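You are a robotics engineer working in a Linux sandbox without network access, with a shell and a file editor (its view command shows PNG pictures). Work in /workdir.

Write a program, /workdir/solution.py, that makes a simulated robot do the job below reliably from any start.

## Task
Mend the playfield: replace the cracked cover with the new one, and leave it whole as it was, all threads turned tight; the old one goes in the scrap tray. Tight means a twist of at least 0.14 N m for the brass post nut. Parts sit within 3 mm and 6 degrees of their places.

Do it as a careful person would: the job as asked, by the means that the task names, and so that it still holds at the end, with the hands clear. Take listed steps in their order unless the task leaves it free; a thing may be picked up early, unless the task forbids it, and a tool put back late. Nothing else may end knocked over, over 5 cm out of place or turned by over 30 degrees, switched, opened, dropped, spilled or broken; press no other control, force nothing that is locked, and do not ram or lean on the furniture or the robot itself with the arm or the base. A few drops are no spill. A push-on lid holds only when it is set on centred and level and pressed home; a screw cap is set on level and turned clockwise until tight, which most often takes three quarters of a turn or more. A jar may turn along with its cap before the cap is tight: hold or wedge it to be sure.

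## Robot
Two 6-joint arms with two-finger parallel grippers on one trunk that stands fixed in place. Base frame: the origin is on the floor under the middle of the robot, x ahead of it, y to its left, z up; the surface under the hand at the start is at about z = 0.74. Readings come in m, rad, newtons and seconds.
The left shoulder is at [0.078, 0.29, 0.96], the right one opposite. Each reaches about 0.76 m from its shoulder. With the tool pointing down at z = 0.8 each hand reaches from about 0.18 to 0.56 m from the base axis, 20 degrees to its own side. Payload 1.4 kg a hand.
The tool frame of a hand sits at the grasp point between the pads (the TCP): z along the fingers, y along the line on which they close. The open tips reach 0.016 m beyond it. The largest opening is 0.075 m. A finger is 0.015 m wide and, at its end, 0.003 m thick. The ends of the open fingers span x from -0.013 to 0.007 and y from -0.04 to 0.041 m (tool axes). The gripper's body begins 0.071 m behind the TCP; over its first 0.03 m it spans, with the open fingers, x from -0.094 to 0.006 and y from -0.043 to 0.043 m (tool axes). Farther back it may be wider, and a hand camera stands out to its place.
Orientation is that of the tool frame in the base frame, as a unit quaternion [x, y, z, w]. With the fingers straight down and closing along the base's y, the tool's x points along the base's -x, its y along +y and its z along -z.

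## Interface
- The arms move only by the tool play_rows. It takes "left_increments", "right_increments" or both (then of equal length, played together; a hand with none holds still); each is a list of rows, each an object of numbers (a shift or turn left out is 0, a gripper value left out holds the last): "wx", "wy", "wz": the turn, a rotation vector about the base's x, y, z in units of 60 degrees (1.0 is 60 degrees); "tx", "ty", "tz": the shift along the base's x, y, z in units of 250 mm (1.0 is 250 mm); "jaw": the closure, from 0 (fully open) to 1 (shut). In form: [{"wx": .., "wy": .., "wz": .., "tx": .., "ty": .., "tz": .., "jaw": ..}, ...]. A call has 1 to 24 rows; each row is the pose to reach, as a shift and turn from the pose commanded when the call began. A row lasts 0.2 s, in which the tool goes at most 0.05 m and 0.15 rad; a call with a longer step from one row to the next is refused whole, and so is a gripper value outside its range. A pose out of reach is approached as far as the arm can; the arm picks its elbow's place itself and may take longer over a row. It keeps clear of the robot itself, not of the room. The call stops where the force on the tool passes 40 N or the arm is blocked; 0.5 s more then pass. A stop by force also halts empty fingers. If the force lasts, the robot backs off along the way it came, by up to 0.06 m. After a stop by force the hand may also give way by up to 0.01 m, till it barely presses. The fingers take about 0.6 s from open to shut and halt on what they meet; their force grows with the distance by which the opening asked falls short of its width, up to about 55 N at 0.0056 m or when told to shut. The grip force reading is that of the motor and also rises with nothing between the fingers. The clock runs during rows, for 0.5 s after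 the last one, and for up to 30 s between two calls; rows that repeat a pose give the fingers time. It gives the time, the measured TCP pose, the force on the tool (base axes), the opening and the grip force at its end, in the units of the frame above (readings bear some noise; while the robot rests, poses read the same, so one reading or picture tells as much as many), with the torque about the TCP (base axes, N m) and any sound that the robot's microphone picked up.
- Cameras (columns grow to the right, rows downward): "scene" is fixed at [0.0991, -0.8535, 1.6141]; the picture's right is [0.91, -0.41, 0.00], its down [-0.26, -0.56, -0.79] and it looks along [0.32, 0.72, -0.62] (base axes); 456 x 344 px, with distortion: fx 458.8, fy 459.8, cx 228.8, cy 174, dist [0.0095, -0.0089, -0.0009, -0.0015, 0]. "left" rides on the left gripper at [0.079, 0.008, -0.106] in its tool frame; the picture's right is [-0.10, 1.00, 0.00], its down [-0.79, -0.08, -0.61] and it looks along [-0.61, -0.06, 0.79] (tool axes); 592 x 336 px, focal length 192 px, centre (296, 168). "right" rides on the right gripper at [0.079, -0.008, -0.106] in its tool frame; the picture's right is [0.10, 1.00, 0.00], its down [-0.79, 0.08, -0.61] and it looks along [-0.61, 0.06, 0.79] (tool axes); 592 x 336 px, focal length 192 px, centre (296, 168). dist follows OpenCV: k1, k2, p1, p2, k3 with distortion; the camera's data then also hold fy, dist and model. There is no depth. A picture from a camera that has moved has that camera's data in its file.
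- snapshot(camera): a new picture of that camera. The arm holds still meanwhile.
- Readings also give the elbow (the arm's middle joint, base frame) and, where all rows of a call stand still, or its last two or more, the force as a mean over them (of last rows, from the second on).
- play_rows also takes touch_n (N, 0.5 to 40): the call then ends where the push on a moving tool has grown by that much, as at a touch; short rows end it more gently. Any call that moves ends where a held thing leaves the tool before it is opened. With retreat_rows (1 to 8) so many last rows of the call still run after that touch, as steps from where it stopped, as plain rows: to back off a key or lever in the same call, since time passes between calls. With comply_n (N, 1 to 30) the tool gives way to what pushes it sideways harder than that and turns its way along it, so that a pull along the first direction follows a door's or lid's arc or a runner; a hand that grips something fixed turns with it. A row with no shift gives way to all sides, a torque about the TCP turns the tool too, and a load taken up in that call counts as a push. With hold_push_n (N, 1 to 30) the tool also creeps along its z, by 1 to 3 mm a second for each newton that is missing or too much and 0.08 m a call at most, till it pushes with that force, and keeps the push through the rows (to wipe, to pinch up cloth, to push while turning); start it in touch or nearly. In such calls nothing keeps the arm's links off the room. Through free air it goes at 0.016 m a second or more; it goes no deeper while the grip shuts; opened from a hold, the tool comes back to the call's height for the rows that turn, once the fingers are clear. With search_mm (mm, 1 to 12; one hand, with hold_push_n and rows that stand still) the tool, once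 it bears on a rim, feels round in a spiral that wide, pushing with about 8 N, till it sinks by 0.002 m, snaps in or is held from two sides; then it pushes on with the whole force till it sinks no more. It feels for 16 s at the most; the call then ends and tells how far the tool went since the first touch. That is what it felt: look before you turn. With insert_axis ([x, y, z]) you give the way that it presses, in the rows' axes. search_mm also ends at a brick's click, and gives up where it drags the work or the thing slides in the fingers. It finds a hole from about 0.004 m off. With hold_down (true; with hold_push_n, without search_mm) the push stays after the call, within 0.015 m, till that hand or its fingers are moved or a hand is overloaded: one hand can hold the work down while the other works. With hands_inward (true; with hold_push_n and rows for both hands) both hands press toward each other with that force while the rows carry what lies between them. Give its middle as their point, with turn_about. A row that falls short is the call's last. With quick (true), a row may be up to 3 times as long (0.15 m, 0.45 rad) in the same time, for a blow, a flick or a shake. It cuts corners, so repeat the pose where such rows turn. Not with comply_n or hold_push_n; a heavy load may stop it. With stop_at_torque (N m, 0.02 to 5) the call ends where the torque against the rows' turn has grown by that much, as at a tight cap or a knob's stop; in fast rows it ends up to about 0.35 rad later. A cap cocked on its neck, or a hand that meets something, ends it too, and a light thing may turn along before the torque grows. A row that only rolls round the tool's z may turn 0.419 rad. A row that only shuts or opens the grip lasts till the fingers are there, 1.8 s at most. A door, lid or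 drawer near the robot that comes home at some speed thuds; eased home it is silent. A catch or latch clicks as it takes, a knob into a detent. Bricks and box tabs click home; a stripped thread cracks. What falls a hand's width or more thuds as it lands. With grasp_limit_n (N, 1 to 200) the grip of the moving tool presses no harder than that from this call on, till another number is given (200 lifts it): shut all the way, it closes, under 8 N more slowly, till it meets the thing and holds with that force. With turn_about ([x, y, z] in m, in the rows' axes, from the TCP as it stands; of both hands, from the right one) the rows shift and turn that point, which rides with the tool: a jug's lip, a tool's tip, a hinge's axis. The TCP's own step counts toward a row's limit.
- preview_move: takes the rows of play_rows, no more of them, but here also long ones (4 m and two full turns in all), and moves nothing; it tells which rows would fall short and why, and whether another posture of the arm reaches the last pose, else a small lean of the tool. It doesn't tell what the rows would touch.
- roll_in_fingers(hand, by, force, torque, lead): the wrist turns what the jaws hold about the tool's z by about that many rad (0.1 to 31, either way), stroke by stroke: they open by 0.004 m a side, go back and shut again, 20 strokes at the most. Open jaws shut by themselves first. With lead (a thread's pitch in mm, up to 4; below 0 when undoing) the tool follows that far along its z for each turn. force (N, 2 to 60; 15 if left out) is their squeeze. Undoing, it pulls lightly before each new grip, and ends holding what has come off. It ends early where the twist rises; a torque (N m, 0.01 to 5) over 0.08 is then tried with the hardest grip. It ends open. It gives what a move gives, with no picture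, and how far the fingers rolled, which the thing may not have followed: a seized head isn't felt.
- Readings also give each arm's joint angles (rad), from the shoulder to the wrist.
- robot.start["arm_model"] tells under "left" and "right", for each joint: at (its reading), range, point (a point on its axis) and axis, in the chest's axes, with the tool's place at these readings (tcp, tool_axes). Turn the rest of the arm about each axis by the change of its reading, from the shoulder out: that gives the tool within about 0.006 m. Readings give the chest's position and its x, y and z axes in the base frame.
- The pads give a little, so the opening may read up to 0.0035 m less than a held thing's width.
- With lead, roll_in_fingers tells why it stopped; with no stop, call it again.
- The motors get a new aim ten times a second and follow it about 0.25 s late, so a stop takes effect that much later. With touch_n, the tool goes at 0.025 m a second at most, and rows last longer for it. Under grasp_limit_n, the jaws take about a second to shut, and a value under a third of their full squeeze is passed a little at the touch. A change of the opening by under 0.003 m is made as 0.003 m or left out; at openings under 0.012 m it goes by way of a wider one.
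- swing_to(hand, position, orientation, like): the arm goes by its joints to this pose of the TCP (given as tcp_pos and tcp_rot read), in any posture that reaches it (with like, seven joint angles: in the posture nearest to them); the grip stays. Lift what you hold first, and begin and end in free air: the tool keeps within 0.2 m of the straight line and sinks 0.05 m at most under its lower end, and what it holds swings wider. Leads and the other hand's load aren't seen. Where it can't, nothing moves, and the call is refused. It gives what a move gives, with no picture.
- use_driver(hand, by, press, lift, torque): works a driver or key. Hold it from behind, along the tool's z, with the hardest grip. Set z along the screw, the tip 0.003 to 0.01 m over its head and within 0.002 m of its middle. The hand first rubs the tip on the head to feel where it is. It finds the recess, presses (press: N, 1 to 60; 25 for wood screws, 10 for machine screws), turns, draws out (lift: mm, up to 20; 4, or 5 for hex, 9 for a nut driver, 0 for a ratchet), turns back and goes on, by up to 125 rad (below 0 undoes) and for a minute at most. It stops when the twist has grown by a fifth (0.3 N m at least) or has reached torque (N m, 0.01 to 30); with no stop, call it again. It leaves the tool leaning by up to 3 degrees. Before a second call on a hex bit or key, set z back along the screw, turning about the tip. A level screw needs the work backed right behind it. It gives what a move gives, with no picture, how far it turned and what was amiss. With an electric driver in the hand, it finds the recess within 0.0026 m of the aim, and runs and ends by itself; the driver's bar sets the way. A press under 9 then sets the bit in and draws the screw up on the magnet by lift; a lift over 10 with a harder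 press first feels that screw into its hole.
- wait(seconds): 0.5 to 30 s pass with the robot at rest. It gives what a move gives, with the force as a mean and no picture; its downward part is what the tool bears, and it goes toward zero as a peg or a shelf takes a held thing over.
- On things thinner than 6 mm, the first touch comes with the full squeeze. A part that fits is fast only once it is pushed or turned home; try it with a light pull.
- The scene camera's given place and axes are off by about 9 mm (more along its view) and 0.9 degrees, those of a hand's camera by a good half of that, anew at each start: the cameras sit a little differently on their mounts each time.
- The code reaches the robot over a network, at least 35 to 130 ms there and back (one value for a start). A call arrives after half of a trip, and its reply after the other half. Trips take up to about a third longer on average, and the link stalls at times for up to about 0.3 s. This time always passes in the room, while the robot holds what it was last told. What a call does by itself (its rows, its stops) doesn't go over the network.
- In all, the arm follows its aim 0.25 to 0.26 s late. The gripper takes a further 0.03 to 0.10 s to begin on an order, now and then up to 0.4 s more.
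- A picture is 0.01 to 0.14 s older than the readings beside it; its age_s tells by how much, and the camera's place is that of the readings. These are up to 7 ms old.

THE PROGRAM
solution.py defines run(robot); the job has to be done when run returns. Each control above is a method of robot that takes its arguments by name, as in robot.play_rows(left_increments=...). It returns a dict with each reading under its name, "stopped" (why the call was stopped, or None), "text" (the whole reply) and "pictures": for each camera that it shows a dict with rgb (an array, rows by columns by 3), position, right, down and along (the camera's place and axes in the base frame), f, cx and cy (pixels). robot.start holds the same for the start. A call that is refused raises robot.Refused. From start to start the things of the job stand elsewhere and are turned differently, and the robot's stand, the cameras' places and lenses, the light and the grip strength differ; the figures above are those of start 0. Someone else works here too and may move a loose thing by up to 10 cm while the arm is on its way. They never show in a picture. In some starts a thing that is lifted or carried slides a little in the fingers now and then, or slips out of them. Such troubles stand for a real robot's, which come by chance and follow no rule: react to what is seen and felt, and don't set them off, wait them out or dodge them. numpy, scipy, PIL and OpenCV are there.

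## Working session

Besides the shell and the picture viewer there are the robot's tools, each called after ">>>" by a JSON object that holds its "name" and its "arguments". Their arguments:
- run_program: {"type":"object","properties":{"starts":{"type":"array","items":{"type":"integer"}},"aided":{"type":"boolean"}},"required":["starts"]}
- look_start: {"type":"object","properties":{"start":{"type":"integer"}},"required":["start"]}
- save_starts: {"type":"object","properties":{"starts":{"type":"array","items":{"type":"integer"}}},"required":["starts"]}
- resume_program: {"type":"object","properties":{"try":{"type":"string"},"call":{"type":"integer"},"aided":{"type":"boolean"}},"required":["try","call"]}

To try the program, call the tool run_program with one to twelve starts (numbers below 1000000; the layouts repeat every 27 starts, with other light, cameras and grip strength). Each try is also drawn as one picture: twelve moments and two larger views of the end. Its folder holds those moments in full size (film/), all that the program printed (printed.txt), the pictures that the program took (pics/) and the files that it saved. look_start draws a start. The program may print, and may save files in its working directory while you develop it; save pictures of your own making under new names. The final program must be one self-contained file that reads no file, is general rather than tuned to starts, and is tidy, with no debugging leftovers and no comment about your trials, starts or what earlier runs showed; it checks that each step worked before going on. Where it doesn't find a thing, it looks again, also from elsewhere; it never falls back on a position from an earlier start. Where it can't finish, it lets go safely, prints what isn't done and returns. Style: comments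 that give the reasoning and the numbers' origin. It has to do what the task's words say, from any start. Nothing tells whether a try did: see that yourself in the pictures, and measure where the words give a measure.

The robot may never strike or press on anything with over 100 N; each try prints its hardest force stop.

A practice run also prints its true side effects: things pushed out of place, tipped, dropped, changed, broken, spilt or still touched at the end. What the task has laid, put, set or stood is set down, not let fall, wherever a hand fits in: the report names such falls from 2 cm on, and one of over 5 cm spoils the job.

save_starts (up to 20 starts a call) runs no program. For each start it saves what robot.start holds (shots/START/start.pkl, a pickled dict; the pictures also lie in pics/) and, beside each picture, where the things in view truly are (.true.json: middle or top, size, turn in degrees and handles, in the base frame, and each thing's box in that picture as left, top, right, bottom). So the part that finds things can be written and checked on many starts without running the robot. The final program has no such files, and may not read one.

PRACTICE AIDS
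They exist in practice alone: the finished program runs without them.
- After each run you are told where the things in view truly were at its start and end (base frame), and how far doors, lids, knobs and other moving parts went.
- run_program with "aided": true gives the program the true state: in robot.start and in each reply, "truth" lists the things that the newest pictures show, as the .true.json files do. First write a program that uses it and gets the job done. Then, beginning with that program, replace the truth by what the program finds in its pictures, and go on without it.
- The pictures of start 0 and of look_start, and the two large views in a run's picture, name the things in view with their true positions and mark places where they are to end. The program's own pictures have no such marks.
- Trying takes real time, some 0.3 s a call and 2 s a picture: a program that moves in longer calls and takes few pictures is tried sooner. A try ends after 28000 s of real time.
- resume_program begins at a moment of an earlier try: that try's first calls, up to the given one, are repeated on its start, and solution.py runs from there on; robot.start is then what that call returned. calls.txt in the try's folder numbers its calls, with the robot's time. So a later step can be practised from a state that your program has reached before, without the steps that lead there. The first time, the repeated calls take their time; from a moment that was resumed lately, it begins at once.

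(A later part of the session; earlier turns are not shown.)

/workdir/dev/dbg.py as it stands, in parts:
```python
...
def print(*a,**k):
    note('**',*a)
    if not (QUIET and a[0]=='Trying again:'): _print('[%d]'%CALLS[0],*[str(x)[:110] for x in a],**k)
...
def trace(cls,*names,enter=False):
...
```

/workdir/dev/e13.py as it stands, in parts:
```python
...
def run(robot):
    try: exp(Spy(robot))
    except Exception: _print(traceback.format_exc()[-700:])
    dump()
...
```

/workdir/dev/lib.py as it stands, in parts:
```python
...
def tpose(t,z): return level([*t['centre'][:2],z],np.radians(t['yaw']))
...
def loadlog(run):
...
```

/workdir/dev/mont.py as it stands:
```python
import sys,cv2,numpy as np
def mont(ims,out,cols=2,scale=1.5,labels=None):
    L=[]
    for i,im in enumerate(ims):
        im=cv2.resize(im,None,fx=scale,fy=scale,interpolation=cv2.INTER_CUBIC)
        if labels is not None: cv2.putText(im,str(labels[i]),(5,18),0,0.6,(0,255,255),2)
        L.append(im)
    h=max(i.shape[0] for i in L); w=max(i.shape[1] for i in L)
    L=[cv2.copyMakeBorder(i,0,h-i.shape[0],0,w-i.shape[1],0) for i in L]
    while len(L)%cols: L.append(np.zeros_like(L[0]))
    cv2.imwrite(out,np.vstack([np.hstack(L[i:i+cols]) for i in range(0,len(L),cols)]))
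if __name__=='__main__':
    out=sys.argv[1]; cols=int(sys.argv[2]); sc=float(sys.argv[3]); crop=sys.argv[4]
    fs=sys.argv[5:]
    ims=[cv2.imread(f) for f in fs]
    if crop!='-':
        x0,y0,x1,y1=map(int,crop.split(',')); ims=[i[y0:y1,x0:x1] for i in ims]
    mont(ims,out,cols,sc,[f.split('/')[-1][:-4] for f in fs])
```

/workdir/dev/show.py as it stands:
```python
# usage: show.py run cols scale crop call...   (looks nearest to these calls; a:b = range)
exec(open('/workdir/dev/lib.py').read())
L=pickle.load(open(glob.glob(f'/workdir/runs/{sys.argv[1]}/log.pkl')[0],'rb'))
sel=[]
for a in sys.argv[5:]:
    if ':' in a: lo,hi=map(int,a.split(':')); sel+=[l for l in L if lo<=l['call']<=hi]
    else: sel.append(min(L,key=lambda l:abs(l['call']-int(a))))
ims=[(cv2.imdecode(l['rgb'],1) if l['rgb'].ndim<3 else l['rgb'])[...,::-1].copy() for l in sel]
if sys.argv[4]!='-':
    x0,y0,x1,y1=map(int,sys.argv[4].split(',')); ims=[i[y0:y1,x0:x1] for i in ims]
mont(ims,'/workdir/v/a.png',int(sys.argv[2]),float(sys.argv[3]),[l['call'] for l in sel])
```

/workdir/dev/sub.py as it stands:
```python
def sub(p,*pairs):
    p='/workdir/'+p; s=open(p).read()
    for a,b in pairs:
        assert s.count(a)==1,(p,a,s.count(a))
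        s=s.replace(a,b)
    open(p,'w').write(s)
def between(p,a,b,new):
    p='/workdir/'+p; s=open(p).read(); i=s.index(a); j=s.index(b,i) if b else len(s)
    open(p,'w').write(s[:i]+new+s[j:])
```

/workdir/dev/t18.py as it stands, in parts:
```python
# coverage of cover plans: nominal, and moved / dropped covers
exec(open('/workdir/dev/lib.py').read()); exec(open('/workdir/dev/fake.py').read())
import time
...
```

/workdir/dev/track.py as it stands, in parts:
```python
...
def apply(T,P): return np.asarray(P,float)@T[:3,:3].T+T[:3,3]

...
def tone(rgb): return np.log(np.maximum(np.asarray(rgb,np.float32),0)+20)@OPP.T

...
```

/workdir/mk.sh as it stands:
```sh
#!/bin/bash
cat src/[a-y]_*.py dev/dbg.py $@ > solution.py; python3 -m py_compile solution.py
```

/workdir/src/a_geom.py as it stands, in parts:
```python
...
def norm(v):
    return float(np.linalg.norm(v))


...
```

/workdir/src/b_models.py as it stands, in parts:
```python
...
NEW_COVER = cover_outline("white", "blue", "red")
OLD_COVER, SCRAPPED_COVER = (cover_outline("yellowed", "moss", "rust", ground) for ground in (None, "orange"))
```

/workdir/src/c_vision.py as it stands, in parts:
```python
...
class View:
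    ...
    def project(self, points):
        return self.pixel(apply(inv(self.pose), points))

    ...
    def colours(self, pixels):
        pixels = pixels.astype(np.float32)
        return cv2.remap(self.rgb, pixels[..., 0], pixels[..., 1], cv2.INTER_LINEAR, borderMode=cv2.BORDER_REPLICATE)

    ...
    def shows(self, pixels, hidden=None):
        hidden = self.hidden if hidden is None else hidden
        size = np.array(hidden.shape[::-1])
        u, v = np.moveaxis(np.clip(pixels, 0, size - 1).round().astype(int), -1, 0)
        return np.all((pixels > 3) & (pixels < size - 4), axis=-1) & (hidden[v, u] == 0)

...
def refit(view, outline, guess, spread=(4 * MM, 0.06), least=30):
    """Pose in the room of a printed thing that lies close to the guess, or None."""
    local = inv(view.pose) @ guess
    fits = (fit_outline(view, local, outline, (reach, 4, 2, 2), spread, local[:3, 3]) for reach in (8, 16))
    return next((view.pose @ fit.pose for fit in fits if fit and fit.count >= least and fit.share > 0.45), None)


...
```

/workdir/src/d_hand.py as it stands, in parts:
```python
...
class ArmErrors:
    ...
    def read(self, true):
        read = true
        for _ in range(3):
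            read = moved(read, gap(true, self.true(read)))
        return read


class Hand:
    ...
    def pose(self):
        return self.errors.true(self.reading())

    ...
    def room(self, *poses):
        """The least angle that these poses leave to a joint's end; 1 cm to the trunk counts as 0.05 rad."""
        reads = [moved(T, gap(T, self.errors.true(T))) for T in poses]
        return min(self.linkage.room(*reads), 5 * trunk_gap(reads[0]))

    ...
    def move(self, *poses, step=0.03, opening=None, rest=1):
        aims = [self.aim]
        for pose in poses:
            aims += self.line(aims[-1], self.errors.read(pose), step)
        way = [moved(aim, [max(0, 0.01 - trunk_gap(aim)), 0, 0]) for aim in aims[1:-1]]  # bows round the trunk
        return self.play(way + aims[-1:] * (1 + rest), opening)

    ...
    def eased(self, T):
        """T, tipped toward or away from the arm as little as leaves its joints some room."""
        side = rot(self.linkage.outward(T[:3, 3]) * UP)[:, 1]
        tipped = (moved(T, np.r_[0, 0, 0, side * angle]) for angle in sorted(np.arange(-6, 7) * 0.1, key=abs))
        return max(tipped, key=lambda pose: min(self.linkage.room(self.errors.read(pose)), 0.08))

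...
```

>>> {"name": "run_program", "arguments": {"starts": [240,241,243,244,246,249,253,256], "aided": true}}

```text
start 240: the program ran to its end; ended at 0 s after 0 calls; force stops 0; side effects: none; picture: runs/020_start240/film.png
truly, at the start (base frame, m): new cover middle [0.249, 0.313, 0.755], turned -70.0 degrees; brass post nut middle [0.472, 0.226, 0.803], turned -78.0 degrees; brass post nut middle [0.374, 0.169, 0.803], turned -78.0 degrees; cracked cover middle [0.423, 0.197, 0.794], turned -78.0 degrees; scrap top [0.465, -0.034, 0.744], turned -78.0 degrees; cover rest middle [0.24, 0.316, 0.747], turned -70.0 degrees; scrap tray middle [0.465, -0.034, 0.752], turned -78.0 degrees; long shooter spring middle [0.502, -0.292, 0.784], turned -78.0 degrees; playfield leaflet middle [0.663, 0.211, 0.873], turned -78.0 degrees
truly, at the end (base frame, m): new cover middle [0.249, 0.313, 0.755], turned -70.0 degrees; brass post nut middle [0.472, 0.226, 0.803], turned -78.0 degrees; brass post nut middle [0.374, 0.169, 0.803], turned -78.0 degrees; cracked cover middle [0.423, 0.197, 0.794], turned -78.0 degrees; scrap top [0.465, -0.034, 0.744], turned -78.0 degrees; cover rest middle [0.24, 0.316, 0.747], turned -70.0 degrees; scrap tray middle [0.465, -0.034, 0.752], turned -78.0 degrees; long shooter spring middle [0.502, -0.292, 0.784], turned -78.0 degrees; playfield leaflet middle [0.663, 0.211, 0.873], turned -78.0 degrees
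,**k)
  File "solution.py", line 1367, in find_parts
    self.use(self.right)
    ~~~~~~~~^^^^^^^^^^^^
  File "solution.py", line 1260, in use
    self.park()
    ~~~~~~~~~^^
  File "solution.py", line 1256, in park
    self.hand.travel(tool_pose([0.28, 0.46 * side, 0.97], 0.5 * side, 0), CLEAR + 0.04, FULL_OPENING)
    ~~~~~~~~~~~~~~~~^^^^^^^^^^^^^^^^^^^^^^^^^^^^^^^^^^^^^^^^^^^^^^^^^^^^^^^^^^^^^^^^^^^^^^^^^^^^^^^^^
  File "solution.py", line 906, in travel
    if self.move(*[self.eased(start)] * (self.room(start) < 0), *ends, target, opening=opening, step=step):
                  ~~~~~~~~~~~~~~~~~~~~^~~~~~~~~~~~~~~~~~~~~~~~
TypeError: can't multiply sequence by non-int of type 'numpy.bool'

start 241: the program ran to its end; ended at 0 s after 0 calls; force stops 0; side effects: none; picture: runs/020_start241/film.png
truly, at the start (base frame, m): new cover middle [0.377, 0.345, 0.755], turned -91.0 degrees; brass post nut middle [0.508, 0.19, 0.803], turned -78.0 degrees; brass post nut middle [0.409, 0.133, 0.803], turned -78.0 degrees; cracked cover middle [0.459, 0.162, 0.794], turned -78.0 degrees; scrap top [0.5, -0.07, 0.744], turned -78.0 degrees; cover rest middle [0.37, 0.351, 0.747], turned -91.0 degrees; scrap tray middle [0.5, -0.07, 0.752], turned -78.0 degrees; long shooter spring middle [0.538, -0.327, 0.784], turned -78.0 degrees; playfield leaflet middle [0.698, 0.175, 0.873], turned -78.0 degrees
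truly, at the end (base frame, m): new cover middle [0.377, 0.345, 0.755], turned -91.0 degrees; brass post nut middle [0.508, 0.19, 0.803], turned -78.0 degrees; brass post nut middle [0.409, 0.133, 0.803], turned -78.0 degrees; cracked cover middle [0.459, 0.162, 0.794], turned -78.0 degrees; scrap top [0.5, -0.07, 0.744], turned -78.0 degrees; cover rest middle [0.37, 0.351, 0.747], turned -91.0 degrees; scrap tray middle [0.5, -0.07, 0.752], turned -78.0 degrees; long shooter spring middle [0.538, -0.327, 0.784], turned -78.0 degrees; playfield leaflet middle [0.698, 0.175, 0.873], turned -78.0 degrees
,**k)
  File "solution.py", line 1367, in find_parts
    self.use(self.right)
    ~~~~~~~~^^^^^^^^^^^^
  File "solution.py", line 1260, in use
    self.park()
    ~~~~~~~~~^^
  File "solution.py", line 1256, in park
    self.hand.travel(tool_pose([0.28, 0.46 * side, 0.97], 0.5 * side, 0), CLEAR + 0.04, FULL_OPENING)
    ~~~~~~~~~~~~~~~~^^^^^^^^^^^^^^^^^^^^^^^^^^^^^^^^^^^^^^^^^^^^^^^^^^^^^^^^^^^^^^^^^^^^^^^^^^^^^^^^^
  File "solution.py", line 906, in travel
    if self.move(*[self.eased(start)] * (self.room(start) < 0), *ends, target, opening=opening, step=step):
                  ~~~~~~~~~~~~~~~~~~~~^~~~~~~~~~~~~~~~~~~~~~~~
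TypeError: can't multiply sequence by non-int of type 'numpy.bool'

start 243: the program ran to its end; ended at 0 s after 0 calls; force stops 0; side effects: none; picture: runs/020_start243/film.png
truly, at the start (base frame, m): new cover middle [0.388, 0.198, 0.755], turned -79.0 degrees; brass post nut middle [0.543, 0.084, 0.803], turned -78.0 degrees; brass post nut middle [0.445, 0.027, 0.803], turned -78.0 degrees; cracked cover middle [0.494, 0.056, 0.794], turned -78.0 degrees; scrap top [0.535, -0.176, 0.744], turned -78.0 degrees; cover rest middle [0.38, 0.202, 0.747], turned -79.0 degrees; scrap tray middle [0.535, -0.176, 0.752], turned -78.0 degrees
truly, at the end (base frame, m): new cover middle [0.388, 0.198, 0.755], turned -79.0 degrees; brass post nut middle [0.543, 0.084, 0.803], turned -78.0 degrees; brass post nut middle [0.445, 0.027, 0.803], turned -78.0 degrees; cracked cover middle [0.494, 0.056, 0.794], turned -78.0 degrees; scrap top [0.535, -0.176, 0.744], turned -78.0 degrees; cover rest middle [0.38, 0.202, 0.747], turned -79.0 degrees; scrap tray middle [0.535, -0.176, 0.752], turned -78.0 degrees
,**k)
  File "solution.py", line 1367, in find_parts
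    self.use(self.right)
    ~~~~~~~~^^^^^^^^^^^^
  File "solution.py", line 1260, in use
    self.park()
    ~~~~~~~~~^^
  File "solution.py", line 1256, in park
    self.hand.travel(tool_pose([0.28, 0.46 * side, 0.97], 0.5 * side, 0), CLEAR + 0.04, FULL_OPENING)
    ~~~~~~~~~~~~~~~~^^^^^^^^^^^^^^^^^^^^^^^^^^^^^^^^^^^^^^^^^^^^^^^^^^^^^^^^^^^^^^^^^^^^^^^^^^^^^^^^^
  File "solution.py", line 906, in travel
    if self.move(*[self.eased(start)] * (self.room(start) < 0), *ends, target, opening=opening, step=step):
                  ~~~~~~~~~~~~~~~~~~~~^~~~~~~~~~~~~~~~~~~~~~~~
TypeError: can't multiply sequence by non-int of type 'numpy.bool'

start 244: the program ran to its end; ended at 0 s after 0 calls; force stops 0; side effects: none; picture: runs/020_start244/film.png
truly, at the start (base frame, m): new cover middle [0.487, 0.285, 0.755], turned -48.0 degrees; brass post nut middle [0.508, 0.119, 0.803], turned -78.0 degrees; brass post nut middle [0.409, 0.062, 0.803], turned -78.0 degrees; cracked cover middle [0.459, 0.091, 0.794], turned -78.0 degrees; scrap top [0.5, -0.14, 0.744], turned -78.0 degrees; cover rest middle [0.478, 0.284, 0.747], turned -48.0 degrees; scrap tray middle [0.5, -0.14, 0.752], turned -78.0 degrees; playfield leaflet middle [0.698, 0.104, 0.873], turned -78.0 degrees
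truly, at the end (base frame, m): new cover middle [0.487, 0.285, 0.755], turned -48.0 degrees; brass post nut middle [0.508, 0.119, 0.803], turned -78.0 degrees; brass post nut middle [0.409, 0.062, 0.803], turned -78.0 degrees; cracked cover middle [0.459, 0.091, 0.794], turned -78.0 degrees; scrap top [0.5, -0.14, 0.744], turned -78.0 degrees; cover rest middle [0.478, 0.284, 0.747], turned -48.0 degrees; scrap tray middle [0.5, -0.14, 0.752], turned -78.0 degrees; playfield leaflet middle [0.698, 0.104, 0.873], turned -78.0 degrees
,**k)
  File "solution.py", line 1367, in find_parts
    self.use(self.right)
    ~~~~~~~~^^^^^^^^^^^^
  File "solution.py", line 1260, in use
    self.park()
    ~~~~~~~~~^^
  File "solution.py", line 1256, in park
    self.hand.travel(tool_pose([0.28, 0.46 * side, 0.97], 0.5 * side, 0), CLEAR + 0.04, FULL_OPENING)
    ~~~~~~~~~~~~~~~~^^^^^^^^^^^^^^^^^^^^^^^^^^^^^^^^^^^^^^^^^^^^^^^^^^^^^^^^^^^^^^^^^^^^^^^^^^^^^^^^^
  File "solution.py", line 906, in travel
    if self.move(*[self.eased(start)] * (self.room(start) < 0), *ends, target, opening=opening, step=step):
                  ~~~~~~~~~~~~~~~~~~~~^~~~~~~~~~~~~~~~~~~~~~~~
TypeError: can't multiply sequence by non-int of type 'numpy.bool'

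start 246: the program ran to its end; ended at 0 s after 0 calls; force stops 0; side effects: none; picture: runs/020_start246/film.png
truly, at the start (base frame, m): new cover middle [0.491, 0.381, 0.755], turned -66.0 degrees; brass post nut middle [0.543, 0.226, 0.803], turned -78.0 degrees; brass post nut middle [0.445, 0.169, 0.803], turned -78.0 degrees; cracked cover middle [0.494, 0.197, 0.794], turned -78.0 degrees; scrap top [0.535, -0.034, 0.744], turned -78.0 degrees; cover rest middle [0.482, 0.384, 0.747], turned -66.0 degrees; scrap tray middle [0.535, -0.034, 0.752], turned -78.0 degrees
truly, at the end (base frame, m): new cover middle [0.491, 0.381, 0.755], turned -66.0 degrees; brass post nut middle [0.543, 0.226, 0.803], turned -78.0 degrees; brass post nut middle [0.445, 0.169, 0.803], turned -78.0 degrees; cracked cover middle [0.494, 0.197, 0.794], turned -78.0 degrees; scrap top [0.535, -0.034, 0.744], turned -78.0 degrees; cover rest middle [0.482, 0.384, 0.747], turned -66.0 degrees; scrap tray middle [0.535, -0.034, 0.752], turned -78.0 degrees
,**k)
  File "solution.py", line 1367, in find_parts
    self.use(self.right)
    ~~~~~~~~^^^^^^^^^^^^
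  File "solution.py", line 1260, in use
    self.park()
    ~~~~~~~~~^^
  File "solution.py", line 1256, in park
    self.hand.travel(tool_pose([0.28, 0.46 * side, 0.97], 0.5 * side, 0), CLEAR + 0.04, FULL_OPENING)
    ~~~~~~~~~~~~~~~~^^^^^^^^^^^^^^^^^^^^^^^^^^^^^^^^^^^^^^^^^^^^^^^^^^^^^^^^^^^^^^^^^^^^^^^^^^^^^^^^^
  File "solution.py", line 906, in travel
    if self.move(*[self.eased(start)] * (self.room(start) < 0), *ends, target, opening=opening, step=step):
                  ~~~~~~~~~~~~~~~~~~~~^~~~~~~~~~~~~~~~~~~~~~~~
TypeError: can't multiply sequence by non-int of type 'numpy.bool'

start 249: the program ran to its end; ended at 0 s after 0 calls; force stops 0; side effects: none; picture: runs/020_start249/film.png
truly, at the start (base frame, m): new cover middle [0.381, 0.187, 0.755], turned -101.0 degrees; brass post nut middle [0.508, 0.049, 0.803], turned -78.0 degrees; brass post nut middle [0.409, -0.008, 0.803], turned -78.0 degrees; cracked cover middle [0.459, 0.02, 0.794], turned -78.0 degrees; scrap top [0.5, -0.211, 0.744], turned -78.0 degrees; cover rest middle [0.375, 0.195, 0.747], turned -101.0 degrees; scrap tray middle [0.5, -0.211, 0.752], turned -78.0 degrees; playfield leaflet middle [0.698, 0.034, 0.873], turned -78.0 degrees
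truly, at the end (base frame, m): new cover middle [0.381, 0.187, 0.755], turned -101.0 degrees; brass post nut middle [0.508, 0.049, 0.803], turned -78.0 degrees; brass post nut middle [0.409, -0.008, 0.803], turned -78.0 degrees; cracked cover middle [0.459, 0.02, 0.794], turned -78.0 degrees; scrap top [0.5, -0.211, 0.744], turned -78.0 degrees; cover rest middle [0.375, 0.195, 0.747], turned -101.0 degrees; scrap tray middle [0.5, -0.211, 0.752], turned -78.0 degrees; playfield leaflet middle [0.698, 0.034, 0.873], turned -78.0 degrees
,**k)
  File "solution.py", line 1367, in find_parts
    self.use(self.right)
    ~~~~~~~~^^^^^^^^^^^^
  File "solution.py", line 1260, in use
    self.park()
    ~~~~~~~~~^^
  File "solution.py", line 1256, in park
    self.hand.travel(tool_pose([0.28, 0.46 * side, 0.97], 0.5 * side, 0), CLEAR + 0.04, FULL_OPENING)
    ~~~~~~~~~~~~~~~~^^^^^^^^^^^^^^^^^^^^^^^^^^^^^^^^^^^^^^^^^^^^^^^^^^^^^^^^^^^^^^^^^^^^^^^^^^^^^^^^^
  File "solution.py", line 906, in travel
    if self.move(*[self.eased(start)] * (self.room(start) < 0), *ends, target, opening=opening, step=step):
                  ~~~~~~~~~~~~~~~~~~~~^~~~~~~~~~~~~~~~~~~~~~~~
TypeError: can't multiply sequence by non-int of type 'numpy.bool'

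start 253: the program ran to its end; ended at 0 s after 0 calls; force stops 0; side effects: none; picture: runs/020_start253/film.png
truly, at the start (base frame, m): new cover middle [0.518, 0.351, 0.755], turned -56.0 degrees; brass post nut middle [0.579, 0.19, 0.803], turned -78.0 degrees; brass post nut middle [0.48, 0.133, 0.803], turned -78.0 degrees; cracked cover middle [0.529, 0.162, 0.794], turned -78.0 degrees; scrap top [0.571, -0.07, 0.744], turned -78.0 degrees; cover rest middle [0.509, 0.353, 0.747], turned -56.0 degrees; scrap tray middle [0.571, -0.07, 0.752], turned -78.0 degrees
truly, at the end (base frame, m): new cover middle [0.518, 0.351, 0.755], turned -56.0 degrees; brass post nut middle [0.579, 0.19, 0.803], turned -78.0 degrees; brass post nut middle [0.48, 0.133, 0.803], turned -78.0 degrees; cracked cover middle [0.529, 0.162, 0.794], turned -78.0 degrees; scrap top [0.571, -0.07, 0.744], turned -78.0 degrees; cover rest middle [0.509, 0.353, 0.747], turned -56.0 degrees; scrap tray middle [0.571, -0.07, 0.752], turned -78.0 degrees
,**k)
  File "solution.py", line 1367, in find_parts
    self.use(self.right)
    ~~~~~~~~^^^^^^^^^^^^
  File "solution.py", line 1260, in use
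    self.park()
    ~~~~~~~~~^^
  File "solution.py", line 1256, in park
    self.hand.travel(tool_pose([0.28, 0.46 * side, 0.97], 0.5 * side, 0), CLEAR + 0.04, FULL_OPENING)
    ~~~~~~~~~~~~~~~~^^^^^^^^^^^^^^^^^^^^^^^^^^^^^^^^^^^^^^^^^^^^^^^^^^^^^^^^^^^^^^^^^^^^^^^^^^^^^^^^^
  File "solution.py", line 906, in travel
    if self.move(*[self.eased(start)] * (self.room(start) < 0), *ends, target, opening=opening, step=step):
                  ~~~~~~~~~~~~~~~~~~~~^~~~~~~~~~~~~~~~~~~~~~~~
TypeError: can't multiply sequence by non-int of type 'numpy.bool'

start 256: the program ran to its end; ended at 0 s after 0 calls; force stops 0; side effects: none; picture: runs/020_start256/film.png
truly, at the start (base frame, m): new cover middle [0.489, 0.161, 0.755], turned -62.0 degrees; brass post nut middle [0.543, 0.013, 0.803], turned -78.0 degrees; brass post nut middle [0.445, -0.044, 0.803], turned -78.0 degrees; cracked cover middle [0.494, -0.015, 0.794], turned -78.0 degrees; scrap top [0.535, -0.247, 0.744], turned -78.0 degrees; cover rest middle [0.48, 0.163, 0.747], turned -62.0 degrees; scrap tray middle [0.535, -0.247, 0.752], turned -78.0 degrees
truly, at the end (base frame, m): new cover middle [0.489, 0.161, 0.755], turned -62.0 degrees; brass post nut middle [0.543, 0.013, 0.803], turned -78.0 degrees; brass post nut middle [0.445, -0.044, 0.803], turned -78.0 degrees; cracked cover middle [0.494, -0.015, 0.794], turned -78.0 degrees; scrap top [0.535, -0.247, 0.744], turned -78.0 degrees; cover rest middle [0.48, 0.163, 0.747], turned -62.0 degrees; scrap tray middle [0.535, -0.247, 0.752], turned -78.0 degrees
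,**k)
  File "solution.py", line 1367, in find_parts
    self.use(self.right)
    ~~~~~~~~^^^^^^^^^^^^
  File "solution.py", line 1260, in use
    self.park()
    ~~~~~~~~~^^
  File "solution.py", line 1256, in park
    self.hand.travel(tool_pose([0.28, 0.46 * side, 0.97], 0.5 * side, 0), CLEAR + 0.04, FULL_OPENING)
    ~~~~~~~~~~~~~~~~^^^^^^^^^^^^^^^^^^^^^^^^^^^^^^^^^^^^^^^^^^^^^^^^^^^^^^^^^^^^^^^^^^^^^^^^^^^^^^^^^
  File "solution.py", line 906, in travel
    if self.move(*[self.eased(start)] * (self.room(start) < 0), *ends, target, opening=opening, step=step):
                  ~~~~~~~~~~~~~~~~~~~~^~~~~~~~~~~~~~~~~~~~~~~~
TypeError: can't multiply sequence by non-int of type 'numpy.bool'
```

```bash
cd /workdir && cat > /tmp/ed.py <<'EOF'
import sys; sys.path.insert(0,'/workdir/dev')
from sub import *
sub('src/d_hand.py',
('''            if self.move(*[self.eased(start)] * (self.room(start) < 0), *ends, target, opening=opening, step=step):
''','''            if self.room(start) < 0:  # from a joint's end, the first row has to lead away from it
                ends.insert(0, self.eased(start))
            if self.move(*ends, target, opening=opening, step=step):
'''))
EOF
python3 /tmp/ed.py; sed -i 's/format_exc()\[-700:\]/format_exc()[-350:]/' dev/e13.py dev/e12.py; ./mk.sh dev/e13.py; python3 -m pyflakes solution.py 2>&1 | head; rm -rf runs/020*
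```

```text
python3.13: No module named pyflakes
```

>>> {"name": "run_program", "arguments": {"starts": [240,243], "aided": true}}

```text
start 240: the program ran to its end; ended at 817 s after 389 calls; force stops 0; side effects: none; picture: runs/021_start240/film.png
truly, at the start (base frame, m): new cover middle [0.249, 0.313, 0.755], turned -70.0 degrees; brass post nut middle [0.472, 0.226, 0.803], turned -78.0 degrees; brass post nut middle [0.374, 0.169, 0.803], turned -78.0 degrees; cracked cover middle [0.423, 0.197, 0.794], turned -78.0 degrees; scrap top [0.465, -0.034, 0.744], turned -78.0 degrees; cover rest middle [0.24, 0.316, 0.747], turned -70.0 degrees; scrap tray middle [0.465, -0.034, 0.752], turned -78.0 degrees; long shooter spring middle [0.502, -0.292, 0.784], turned -78.0 degrees; playfield leaflet middle [0.663, 0.211, 0.873], turned -78.0 degrees
truly, at the end (base frame, m): new cover middle [0.347, 0.277, 0.741], turned -84.0 degrees; brass post nut middle [0.449, 0.265, 0.772], turned -145.0 degrees; brass post nut middle [0.349, 0.219, 0.772], turned -141.0 degrees; cracked cover middle [0.464, -0.04, 0.745], turned -79.0 degrees; scrap top [0.465, -0.034, 0.744], turned -78.0 degrees; cover rest middle [0.236, 0.314, 0.747], turned -69.0 degrees; shooter rod middle [0.55, -0.527, 0.841], turned -78.0 degrees; brass shooter collar middle [0.522, -0.39, 0.755], turned -78.0 degrees; short barrel spring middle [0.512, -0.341, 0.759], turned -78.0 degrees; long shooter spring middle [0.502, -0.292, 0.784], turned -78.0 degrees; spring peg block middle [0.512, -0.341, 0.75], turned -78.0 degrees; shooter housing middle [0.581, -0.674, 0.762], turned -78.0 degrees
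[312] RESULT old True {'old': 0, 'new': 4}
[388] RESULT new False {'old': 0, 'new': 2}

start 243: the program ran to its end; ended at 967 s after 347 calls; force stops 0; side effects: none; picture: runs/021_start243/film.png
truly, at the start (base frame, m): new cover middle [0.388, 0.198, 0.755], turned -79.0 degrees; brass post nut middle [0.543, 0.084, 0.803], turned -78.0 degrees; brass post nut middle [0.445, 0.027, 0.803], turned -78.0 degrees; cracked cover middle [0.494, 0.056, 0.794], turned -78.0 degrees; scrap top [0.535, -0.176, 0.744], turned -78.0 degrees; cover rest middle [0.38, 0.202, 0.747], turned -79.0 degrees; scrap tray middle [0.535, -0.176, 0.752], turned -78.0 degrees
truly, at the end (base frame, m): new cover middle [0.424, 0.156, 0.741], turned 118.0 degrees; brass post nut middle [0.521, 0.124, 0.772], turned -81.0 degrees; brass post nut middle [0.419, 0.076, 0.772], turned -152.0 degrees; cracked cover middle [0.511, 0.029, 0.773], turned -90.0 degrees; scrap top [0.543, -0.173, 0.744], turned -78.0 degrees; long shooter spring middle [0.573, -0.434, 0.784], turned -78.0 degrees; cover rest middle [0.379, 0.204, 0.747], turned -80.0 degrees; short barrel spring middle [0.583, -0.482, 0.759], turned -78.0 degrees; spring peg block middle [0.583, -0.482, 0.75], turned -78.0 degrees; brass shooter collar middle [0.593, -0.531, 0.755], turned -78.0 degrees; shooter rod middle [0.621, -0.669, 0.841], turned -78.0 degrees; scrap tray middle [0.543, -0.173, 0.752], turned -78.0 degrees
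[219] RESULT old True {'old': 0, 'new': 4}
[346] RESULT new False {'old': 0, 'new': 1}
```

```bash
cd /workdir && cat > dev/tc.sh <<'EOF'
#!/bin/bash
# tc.sh run [from to]: the cover part of a trace
sed -n '/>> scrap_old/,$p' runs/$1/trace.txt | grep -v "no anchor\|wrench\|lower\|>>\|tray \|   held\|approach" | awk -F'[][ ]' -v a=${2:-0} -v b=${3:-9999} '$2>=a && $2<=b' | sed 's/\.0\([],]\)/\1/g; s/ t[0-9]*\] */] /; s/Trying again: //; s/held \[.*\] w/w/; s/play_rows //' | cut -c1-110
EOF
chmod +x dev/tc.sh; dev/tc.sh 021_start240; echo; dev/tc.sh 021_start243
```

```text
[104] found [-35, 6, 31] -78 1 true [([-35, 6, 30], -78, 0)]
[113] take_cover left lean 10 w 0.044
[114] DROP old [27.  5. 55.]
[116] ** the left hand lost what it held
[122] found [27, 4, 19] -77 14 true [([27, 3, 18], -78, 14)]
[131] take_cover left lean 15 w 0.038
[282] stages 12
[292] found [59, -190, -22] -20 0 true [([58, -191, -23], -20, 0)]
[301] take_cover right lean 10 w 0.043
[312] found [207, -2, -16] -77 2 true [([205, -3, -19], -79, 0)]
[312] ** RESULT old True {'old': 0, 'new': 4}
[316] found [-184, -141, -7] -69 3 true [([-185, -140, -9], -70, 0)]
[325] take_cover left lean 15 w 0.044
[326] DROP new [-163. -121.   55.]
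[328] ** the left hand lost what it held
[332] found [-164, -123, -8] -79 2 true [([-166, -123, -9], -79, 0)]
[337] !! ['stopped in row 3 (left hand): the force on the tool changed by as much as was asked; the commanded 
[342] !! ['stopped in row 5 (left hand): the held thing left the tool; the commanded pose is now the measured 
[342] ** the left hand lost what it held
[346] found [-163, -123, -8] -80 1 true [([-164, -121, -9], -80, 0)]
[357] take_cover left lean 14 w 0.045
[358] DROP new [-95. -53.  55.]
[360] ** the left hand lost what it held
[364] found [-129, -53, -21] -84 1 true [([-129, -52, -23], -84, 0)]
[364] stages 13
[364] ** a cover cannot be reached
[368] found [-128, -54, -20] -83 1 true [([-129, -52, -23], -84, 0)]
[368] stages 13
[368] ** a cover cannot be reached
[372] found [-128, -52, -23] -83 1 true [([-129, -52, -23], -84, 0)]
[372] stages 13
[372] ** a cover cannot be reached
[376] found [-129, -52, -22] -84 2 true [([-129, -52, -23], -84, 0)]
[376] stages 13
[376] ** a cover cannot be reached
[380] found [-128, -54, -20] -83 1 true [([-129, -52, -23], -84, 0)]
[380] stages 13
[380] ** a cover cannot be reached
[384] found [-128, -52, -23] -83 1 true [([-129, -52, -23], -84, 0)]
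[384] stages 13
[384] ** a cover cannot be reached
[388] found [-129, -52, -22] -84 2 true [([-129, -52, -23], -84, 0)]
[388] stages 13
[388] ** a cover cannot be reached
[388] ** RESULT new False {'old': 0, 'new': 2}

[132] found [-35, 6, 31] -78 1 true [([-35, 6, 31], -78, 0)]
[147] take_cover right lean 25 w 0.043
[148] DROP old [-30.   6.  55.]
[150] ** the right hand lost what it held
[157] found [-32, 3, 45] -78 11 true [([-32, 3, 44], -78, 11)]
[167] take_cover right lean 25 w 0.044
[168] DROP old [26.  5. 55.]
[170] ** the right hand lost what it held
[176] found [29, 8, 17] -74 15 true [([30, 7, 17], -75, 15)]
[187] take_cover right lean 13 w 0.049
[188] DROP old [-21.   6.  55.]
[190] ** the right hand lost what it held
[198] found [-193, -70, -5] -78 1 true [([-10, 16, 9], -84, 36)]
[207] take_cover right lean 36 w 0.045
[219] found [205, 1, -17] -79 1 true [([-10, 16, 9], -84, 36)]
[219] ** RESULT old True {'old': 0, 'new': 4}
[238] found [205, 1, -18] -78 1 true [([205, -0, -19], -78, 0)]
[250] take_cover right lean 24 w 0.043
[262] ** the new cover does not go over the studs
[264] DROP new [-156.  -50.   55.]
[266] ** the right hand lost what it held
[285] found [-17, 47, -15] -80 13 true [([-147, -42, -23], 118, 180)]
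[285] stages 21
[285] ** a cover cannot be reached
[289] found [-14, 26, 8] -80 10 true [([-147, -42, -23], 118, 180)]
[289] stages 21
[289] ** a cover cannot be reached
[293] found [-13, 20, 7] -79 33 true [([-147, -42, -23], 118, 180)]
[293] stages 21
[293] ** a cover cannot be reached
[303] found [-18, 54, -19] -80 10 true [([-147, -42, -23], 118, 180)]
[303] stages 21
[303] ** a cover cannot be reached
[307] found [-2, 3, 31] -79 9 true [([-147, -42, -23], 118, 180)]
[307] stages 21
[307] ** a cover cannot be reached
[311] found [-9, 16, 10] -80 33 true [([-147, -42, -23], 118, 180)]
[324] take_cover right lean 37 w 0.049
[324] stages 21
[325] !! ['stopped in row 3 (right hand): the held thing left the tool; the commanded pose is now the measured
[325] ** the right hand lost what it held
[340] found [-157, -78, -18] 61 2 true [([-147, -42, -23], 118, 180)]
[340] stages 21
[342] ** a cover is not where it was
[346] found [-130, -40, -22] -81 0 true [([-147, -42, -23], 118, 180)]
[346] stages 21
[346] ** a cover cannot be reached
[346] ** RESULT new False {'old': 0, 'new': 1}
```

```bash
cd /workdir && python3 dev/show.py 021_start243 3 0.9 - 194 196 198 268 340 346 && awk -F'[][ ]' '$2>=131 && $2<=170' runs/021_start240/trace.txt | cut -c1-100 | head -14
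```

```text
[131 t311]    held True [14.5 -9.1 10. ] [-136.3  116.    -2. ]
[131 t311]    take_cover left lean 15 held [14.5 -9.1 10. ] w 0.038
[132 t313] !! play_rows ['left hand out of reach, approached as far as the arm can: row 6 (row 6: jo
[135 t320]    tray (array([199.,  15., -24.]), 179)
[135 t320]    held True [14.5 -9.2  9.9] [-136.4  116.    -2. ]
[138 t327]    tray False
[140 t328]    tray False
[142 t331]    tray (array([197.,  -2., -24.]), 1)
[142 t331] >> scrap_old_cover
[145 t338]    tray False
[145 t338]    held True [19.1 -9.5 10.4] [-133.9  117.8   -2.9]
[148 t345]    tray False
[150 t346]    tray False
[152 t349]    tray (array([198.,  -0., -24.]), 0)
```

View /workdir/v/a.png

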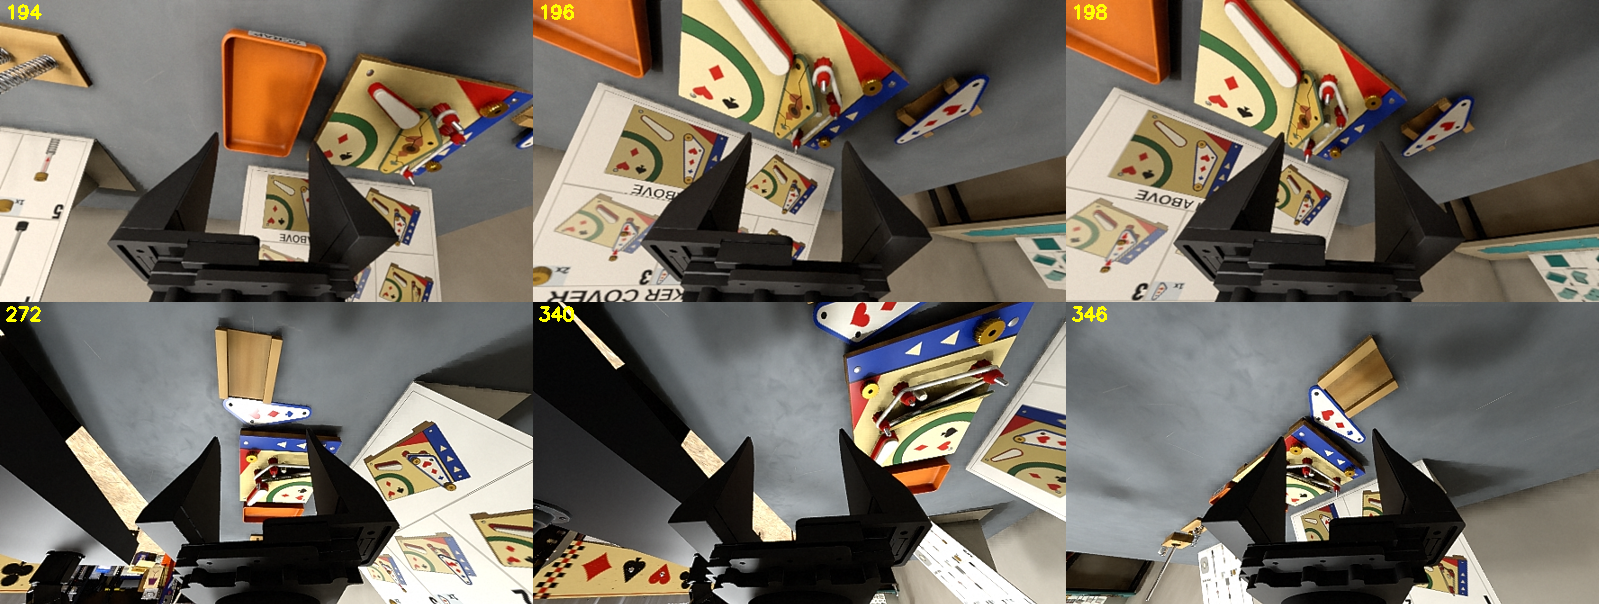

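```bash
cd /workdir && cat > /tmp/t.py <<'EOF'
exec(open('/workdir/dev/lib.py').read())
import os
for run in [r for r in sorted(os.listdir('runs')) if r[:3] in('015','021','019')]:
    L=loadlog(run); out={'new cover':[],'cracked cover':[]}
    for l in L[::2]:
        for t in l['truth'] or []:
            if t['name'] in out and t['tilt']<3 and l['held'] is None and l['n']:
                T=l['W']@tpose(t,t['centre'][2]+.0015); o=NEW_COVER if t['name'][0]=='n' else OLD_COVER; v=l['view']
                if norm(T[:3,3]-v.pose[:3,3])>.33: continue
                F=refit(v,o,T,least=40)
                if F is None: continue
                px=v.project(apply(F,o.points)); px=px[v.shows(px)]
                out[t['name']].append(np.median(tone(v.colours(px[None])[0])[:,2]))
    print(run[4:],*['%d %.2f %.2f'%(len(x),min(x),max(x)) if x else '-' for x in out.values()],sep=' | ')
EOF
OMP_NUM_THREADS=1 python3 /tmp/t.py
```

```text
start101 | 18 -0.26 0.14 | 10 0.30 0.78
start102 | 20 -0.25 0.05 | 8 0.33 0.73
start103 | 17 -0.21 0.12 | 11 0.35 0.83
start104 | 17 -0.27 -0.07 | 9 0.27 0.71
start105 | 4 -0.31 -0.22 | 9 0.31 0.57
start106 | 15 -0.23 0.19 | 9 0.41 0.71
start107 | 19 -0.20 0.09 | 8 0.38 0.81
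start108 | 15 -0.20 0.10 | 8 0.36 0.72
start109 | 14 -0.22 -0.06 | 7 0.36 0.74
start110 | 18 -0.27 0.12 | 9 0.38 0.66
start111 | 16 -0.24 0.00 | 7 0.38 0.73
start118 | 5 -0.17 -0.01 | 14 0.26 0.76
start200 | 19 -0.30 -0.19 | 47 0.25 0.73
start202 | 18 -0.12 0.08 | 50 0.31 0.81
start205 | 15 -0.27 -0.11 | 55 0.07 0.64
start219 | 34 -0.21 -0.09 | 72 0.34 0.81
start226 | 56 -0.26 -0.06 | 49 0.27 0.59
start230 | 32 -0.29 -0.13 | 60 0.23 0.71
start240 | 13 -0.18 -0.00 | 9 0.46 0.76
start243 | 14 -0.19 0.03 | 9 0.33 0.83
```

```bash
cd /workdir && sed -i 's/px=v.project(apply(F,o.points))/px=v.project(apply(F,o.points+.002*o.normals))/; s/np.median(tone(v.colours(px\[None\])\[0\])\[:,2\])/np.percentile(tone(v.colours(px[None])[0])[:,2],25)/' /tmp/t.py && OMP_NUM_THREADS=1 python3 /tmp/t.py | awk -F'|' '{split($2,a," "); split($3,b," "); printf "%s %s..%s / %s..%s;  ", substr($1,6), a[2],a[3],b[2],b[3]}'
```

```text
101  -1.27..-0.26 / 0.08..0.31;  102  -1.29..-0.57 / 0.05..0.35;  103  -1.22..-0.28 / 0.12..0.41;  104  -1.30..-0.61 / 0.04..0.35;  105  -1.39..-0.86 / -0.00..0.18;  106  -1.33..-0.26 / 0.07..0.44;  107  -1.19..-0.39 / 0.11..0.43;  108  -1.12..-0.42 / 0.10..0.33;  109  -1.21..-0.29 / 0.05..0.34;  110  -1.29..-0.64 / 0.07..0.47;  111  -1.22..-0.36 / 0.07..0.31;  118  -1.01..-0.46 / 0.10..0.44;  200  -1.31..-0.87 / 0.03..0.34;  202  -0.97..-0.26 / 0.08..0.42;  205  -1.16..-0.60 / -0.03..0.28;  219  -1.15..-0.65 / 0.09..0.51;  226  -1.13..-0.22 / 0.08..0.28;  230  -1.21..-0.66 / 0.00..0.26;  240  -1.13..-0.44 / 0.12..0.44;  243  -1.04..-0.52 / 0.08..0.43;  
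```

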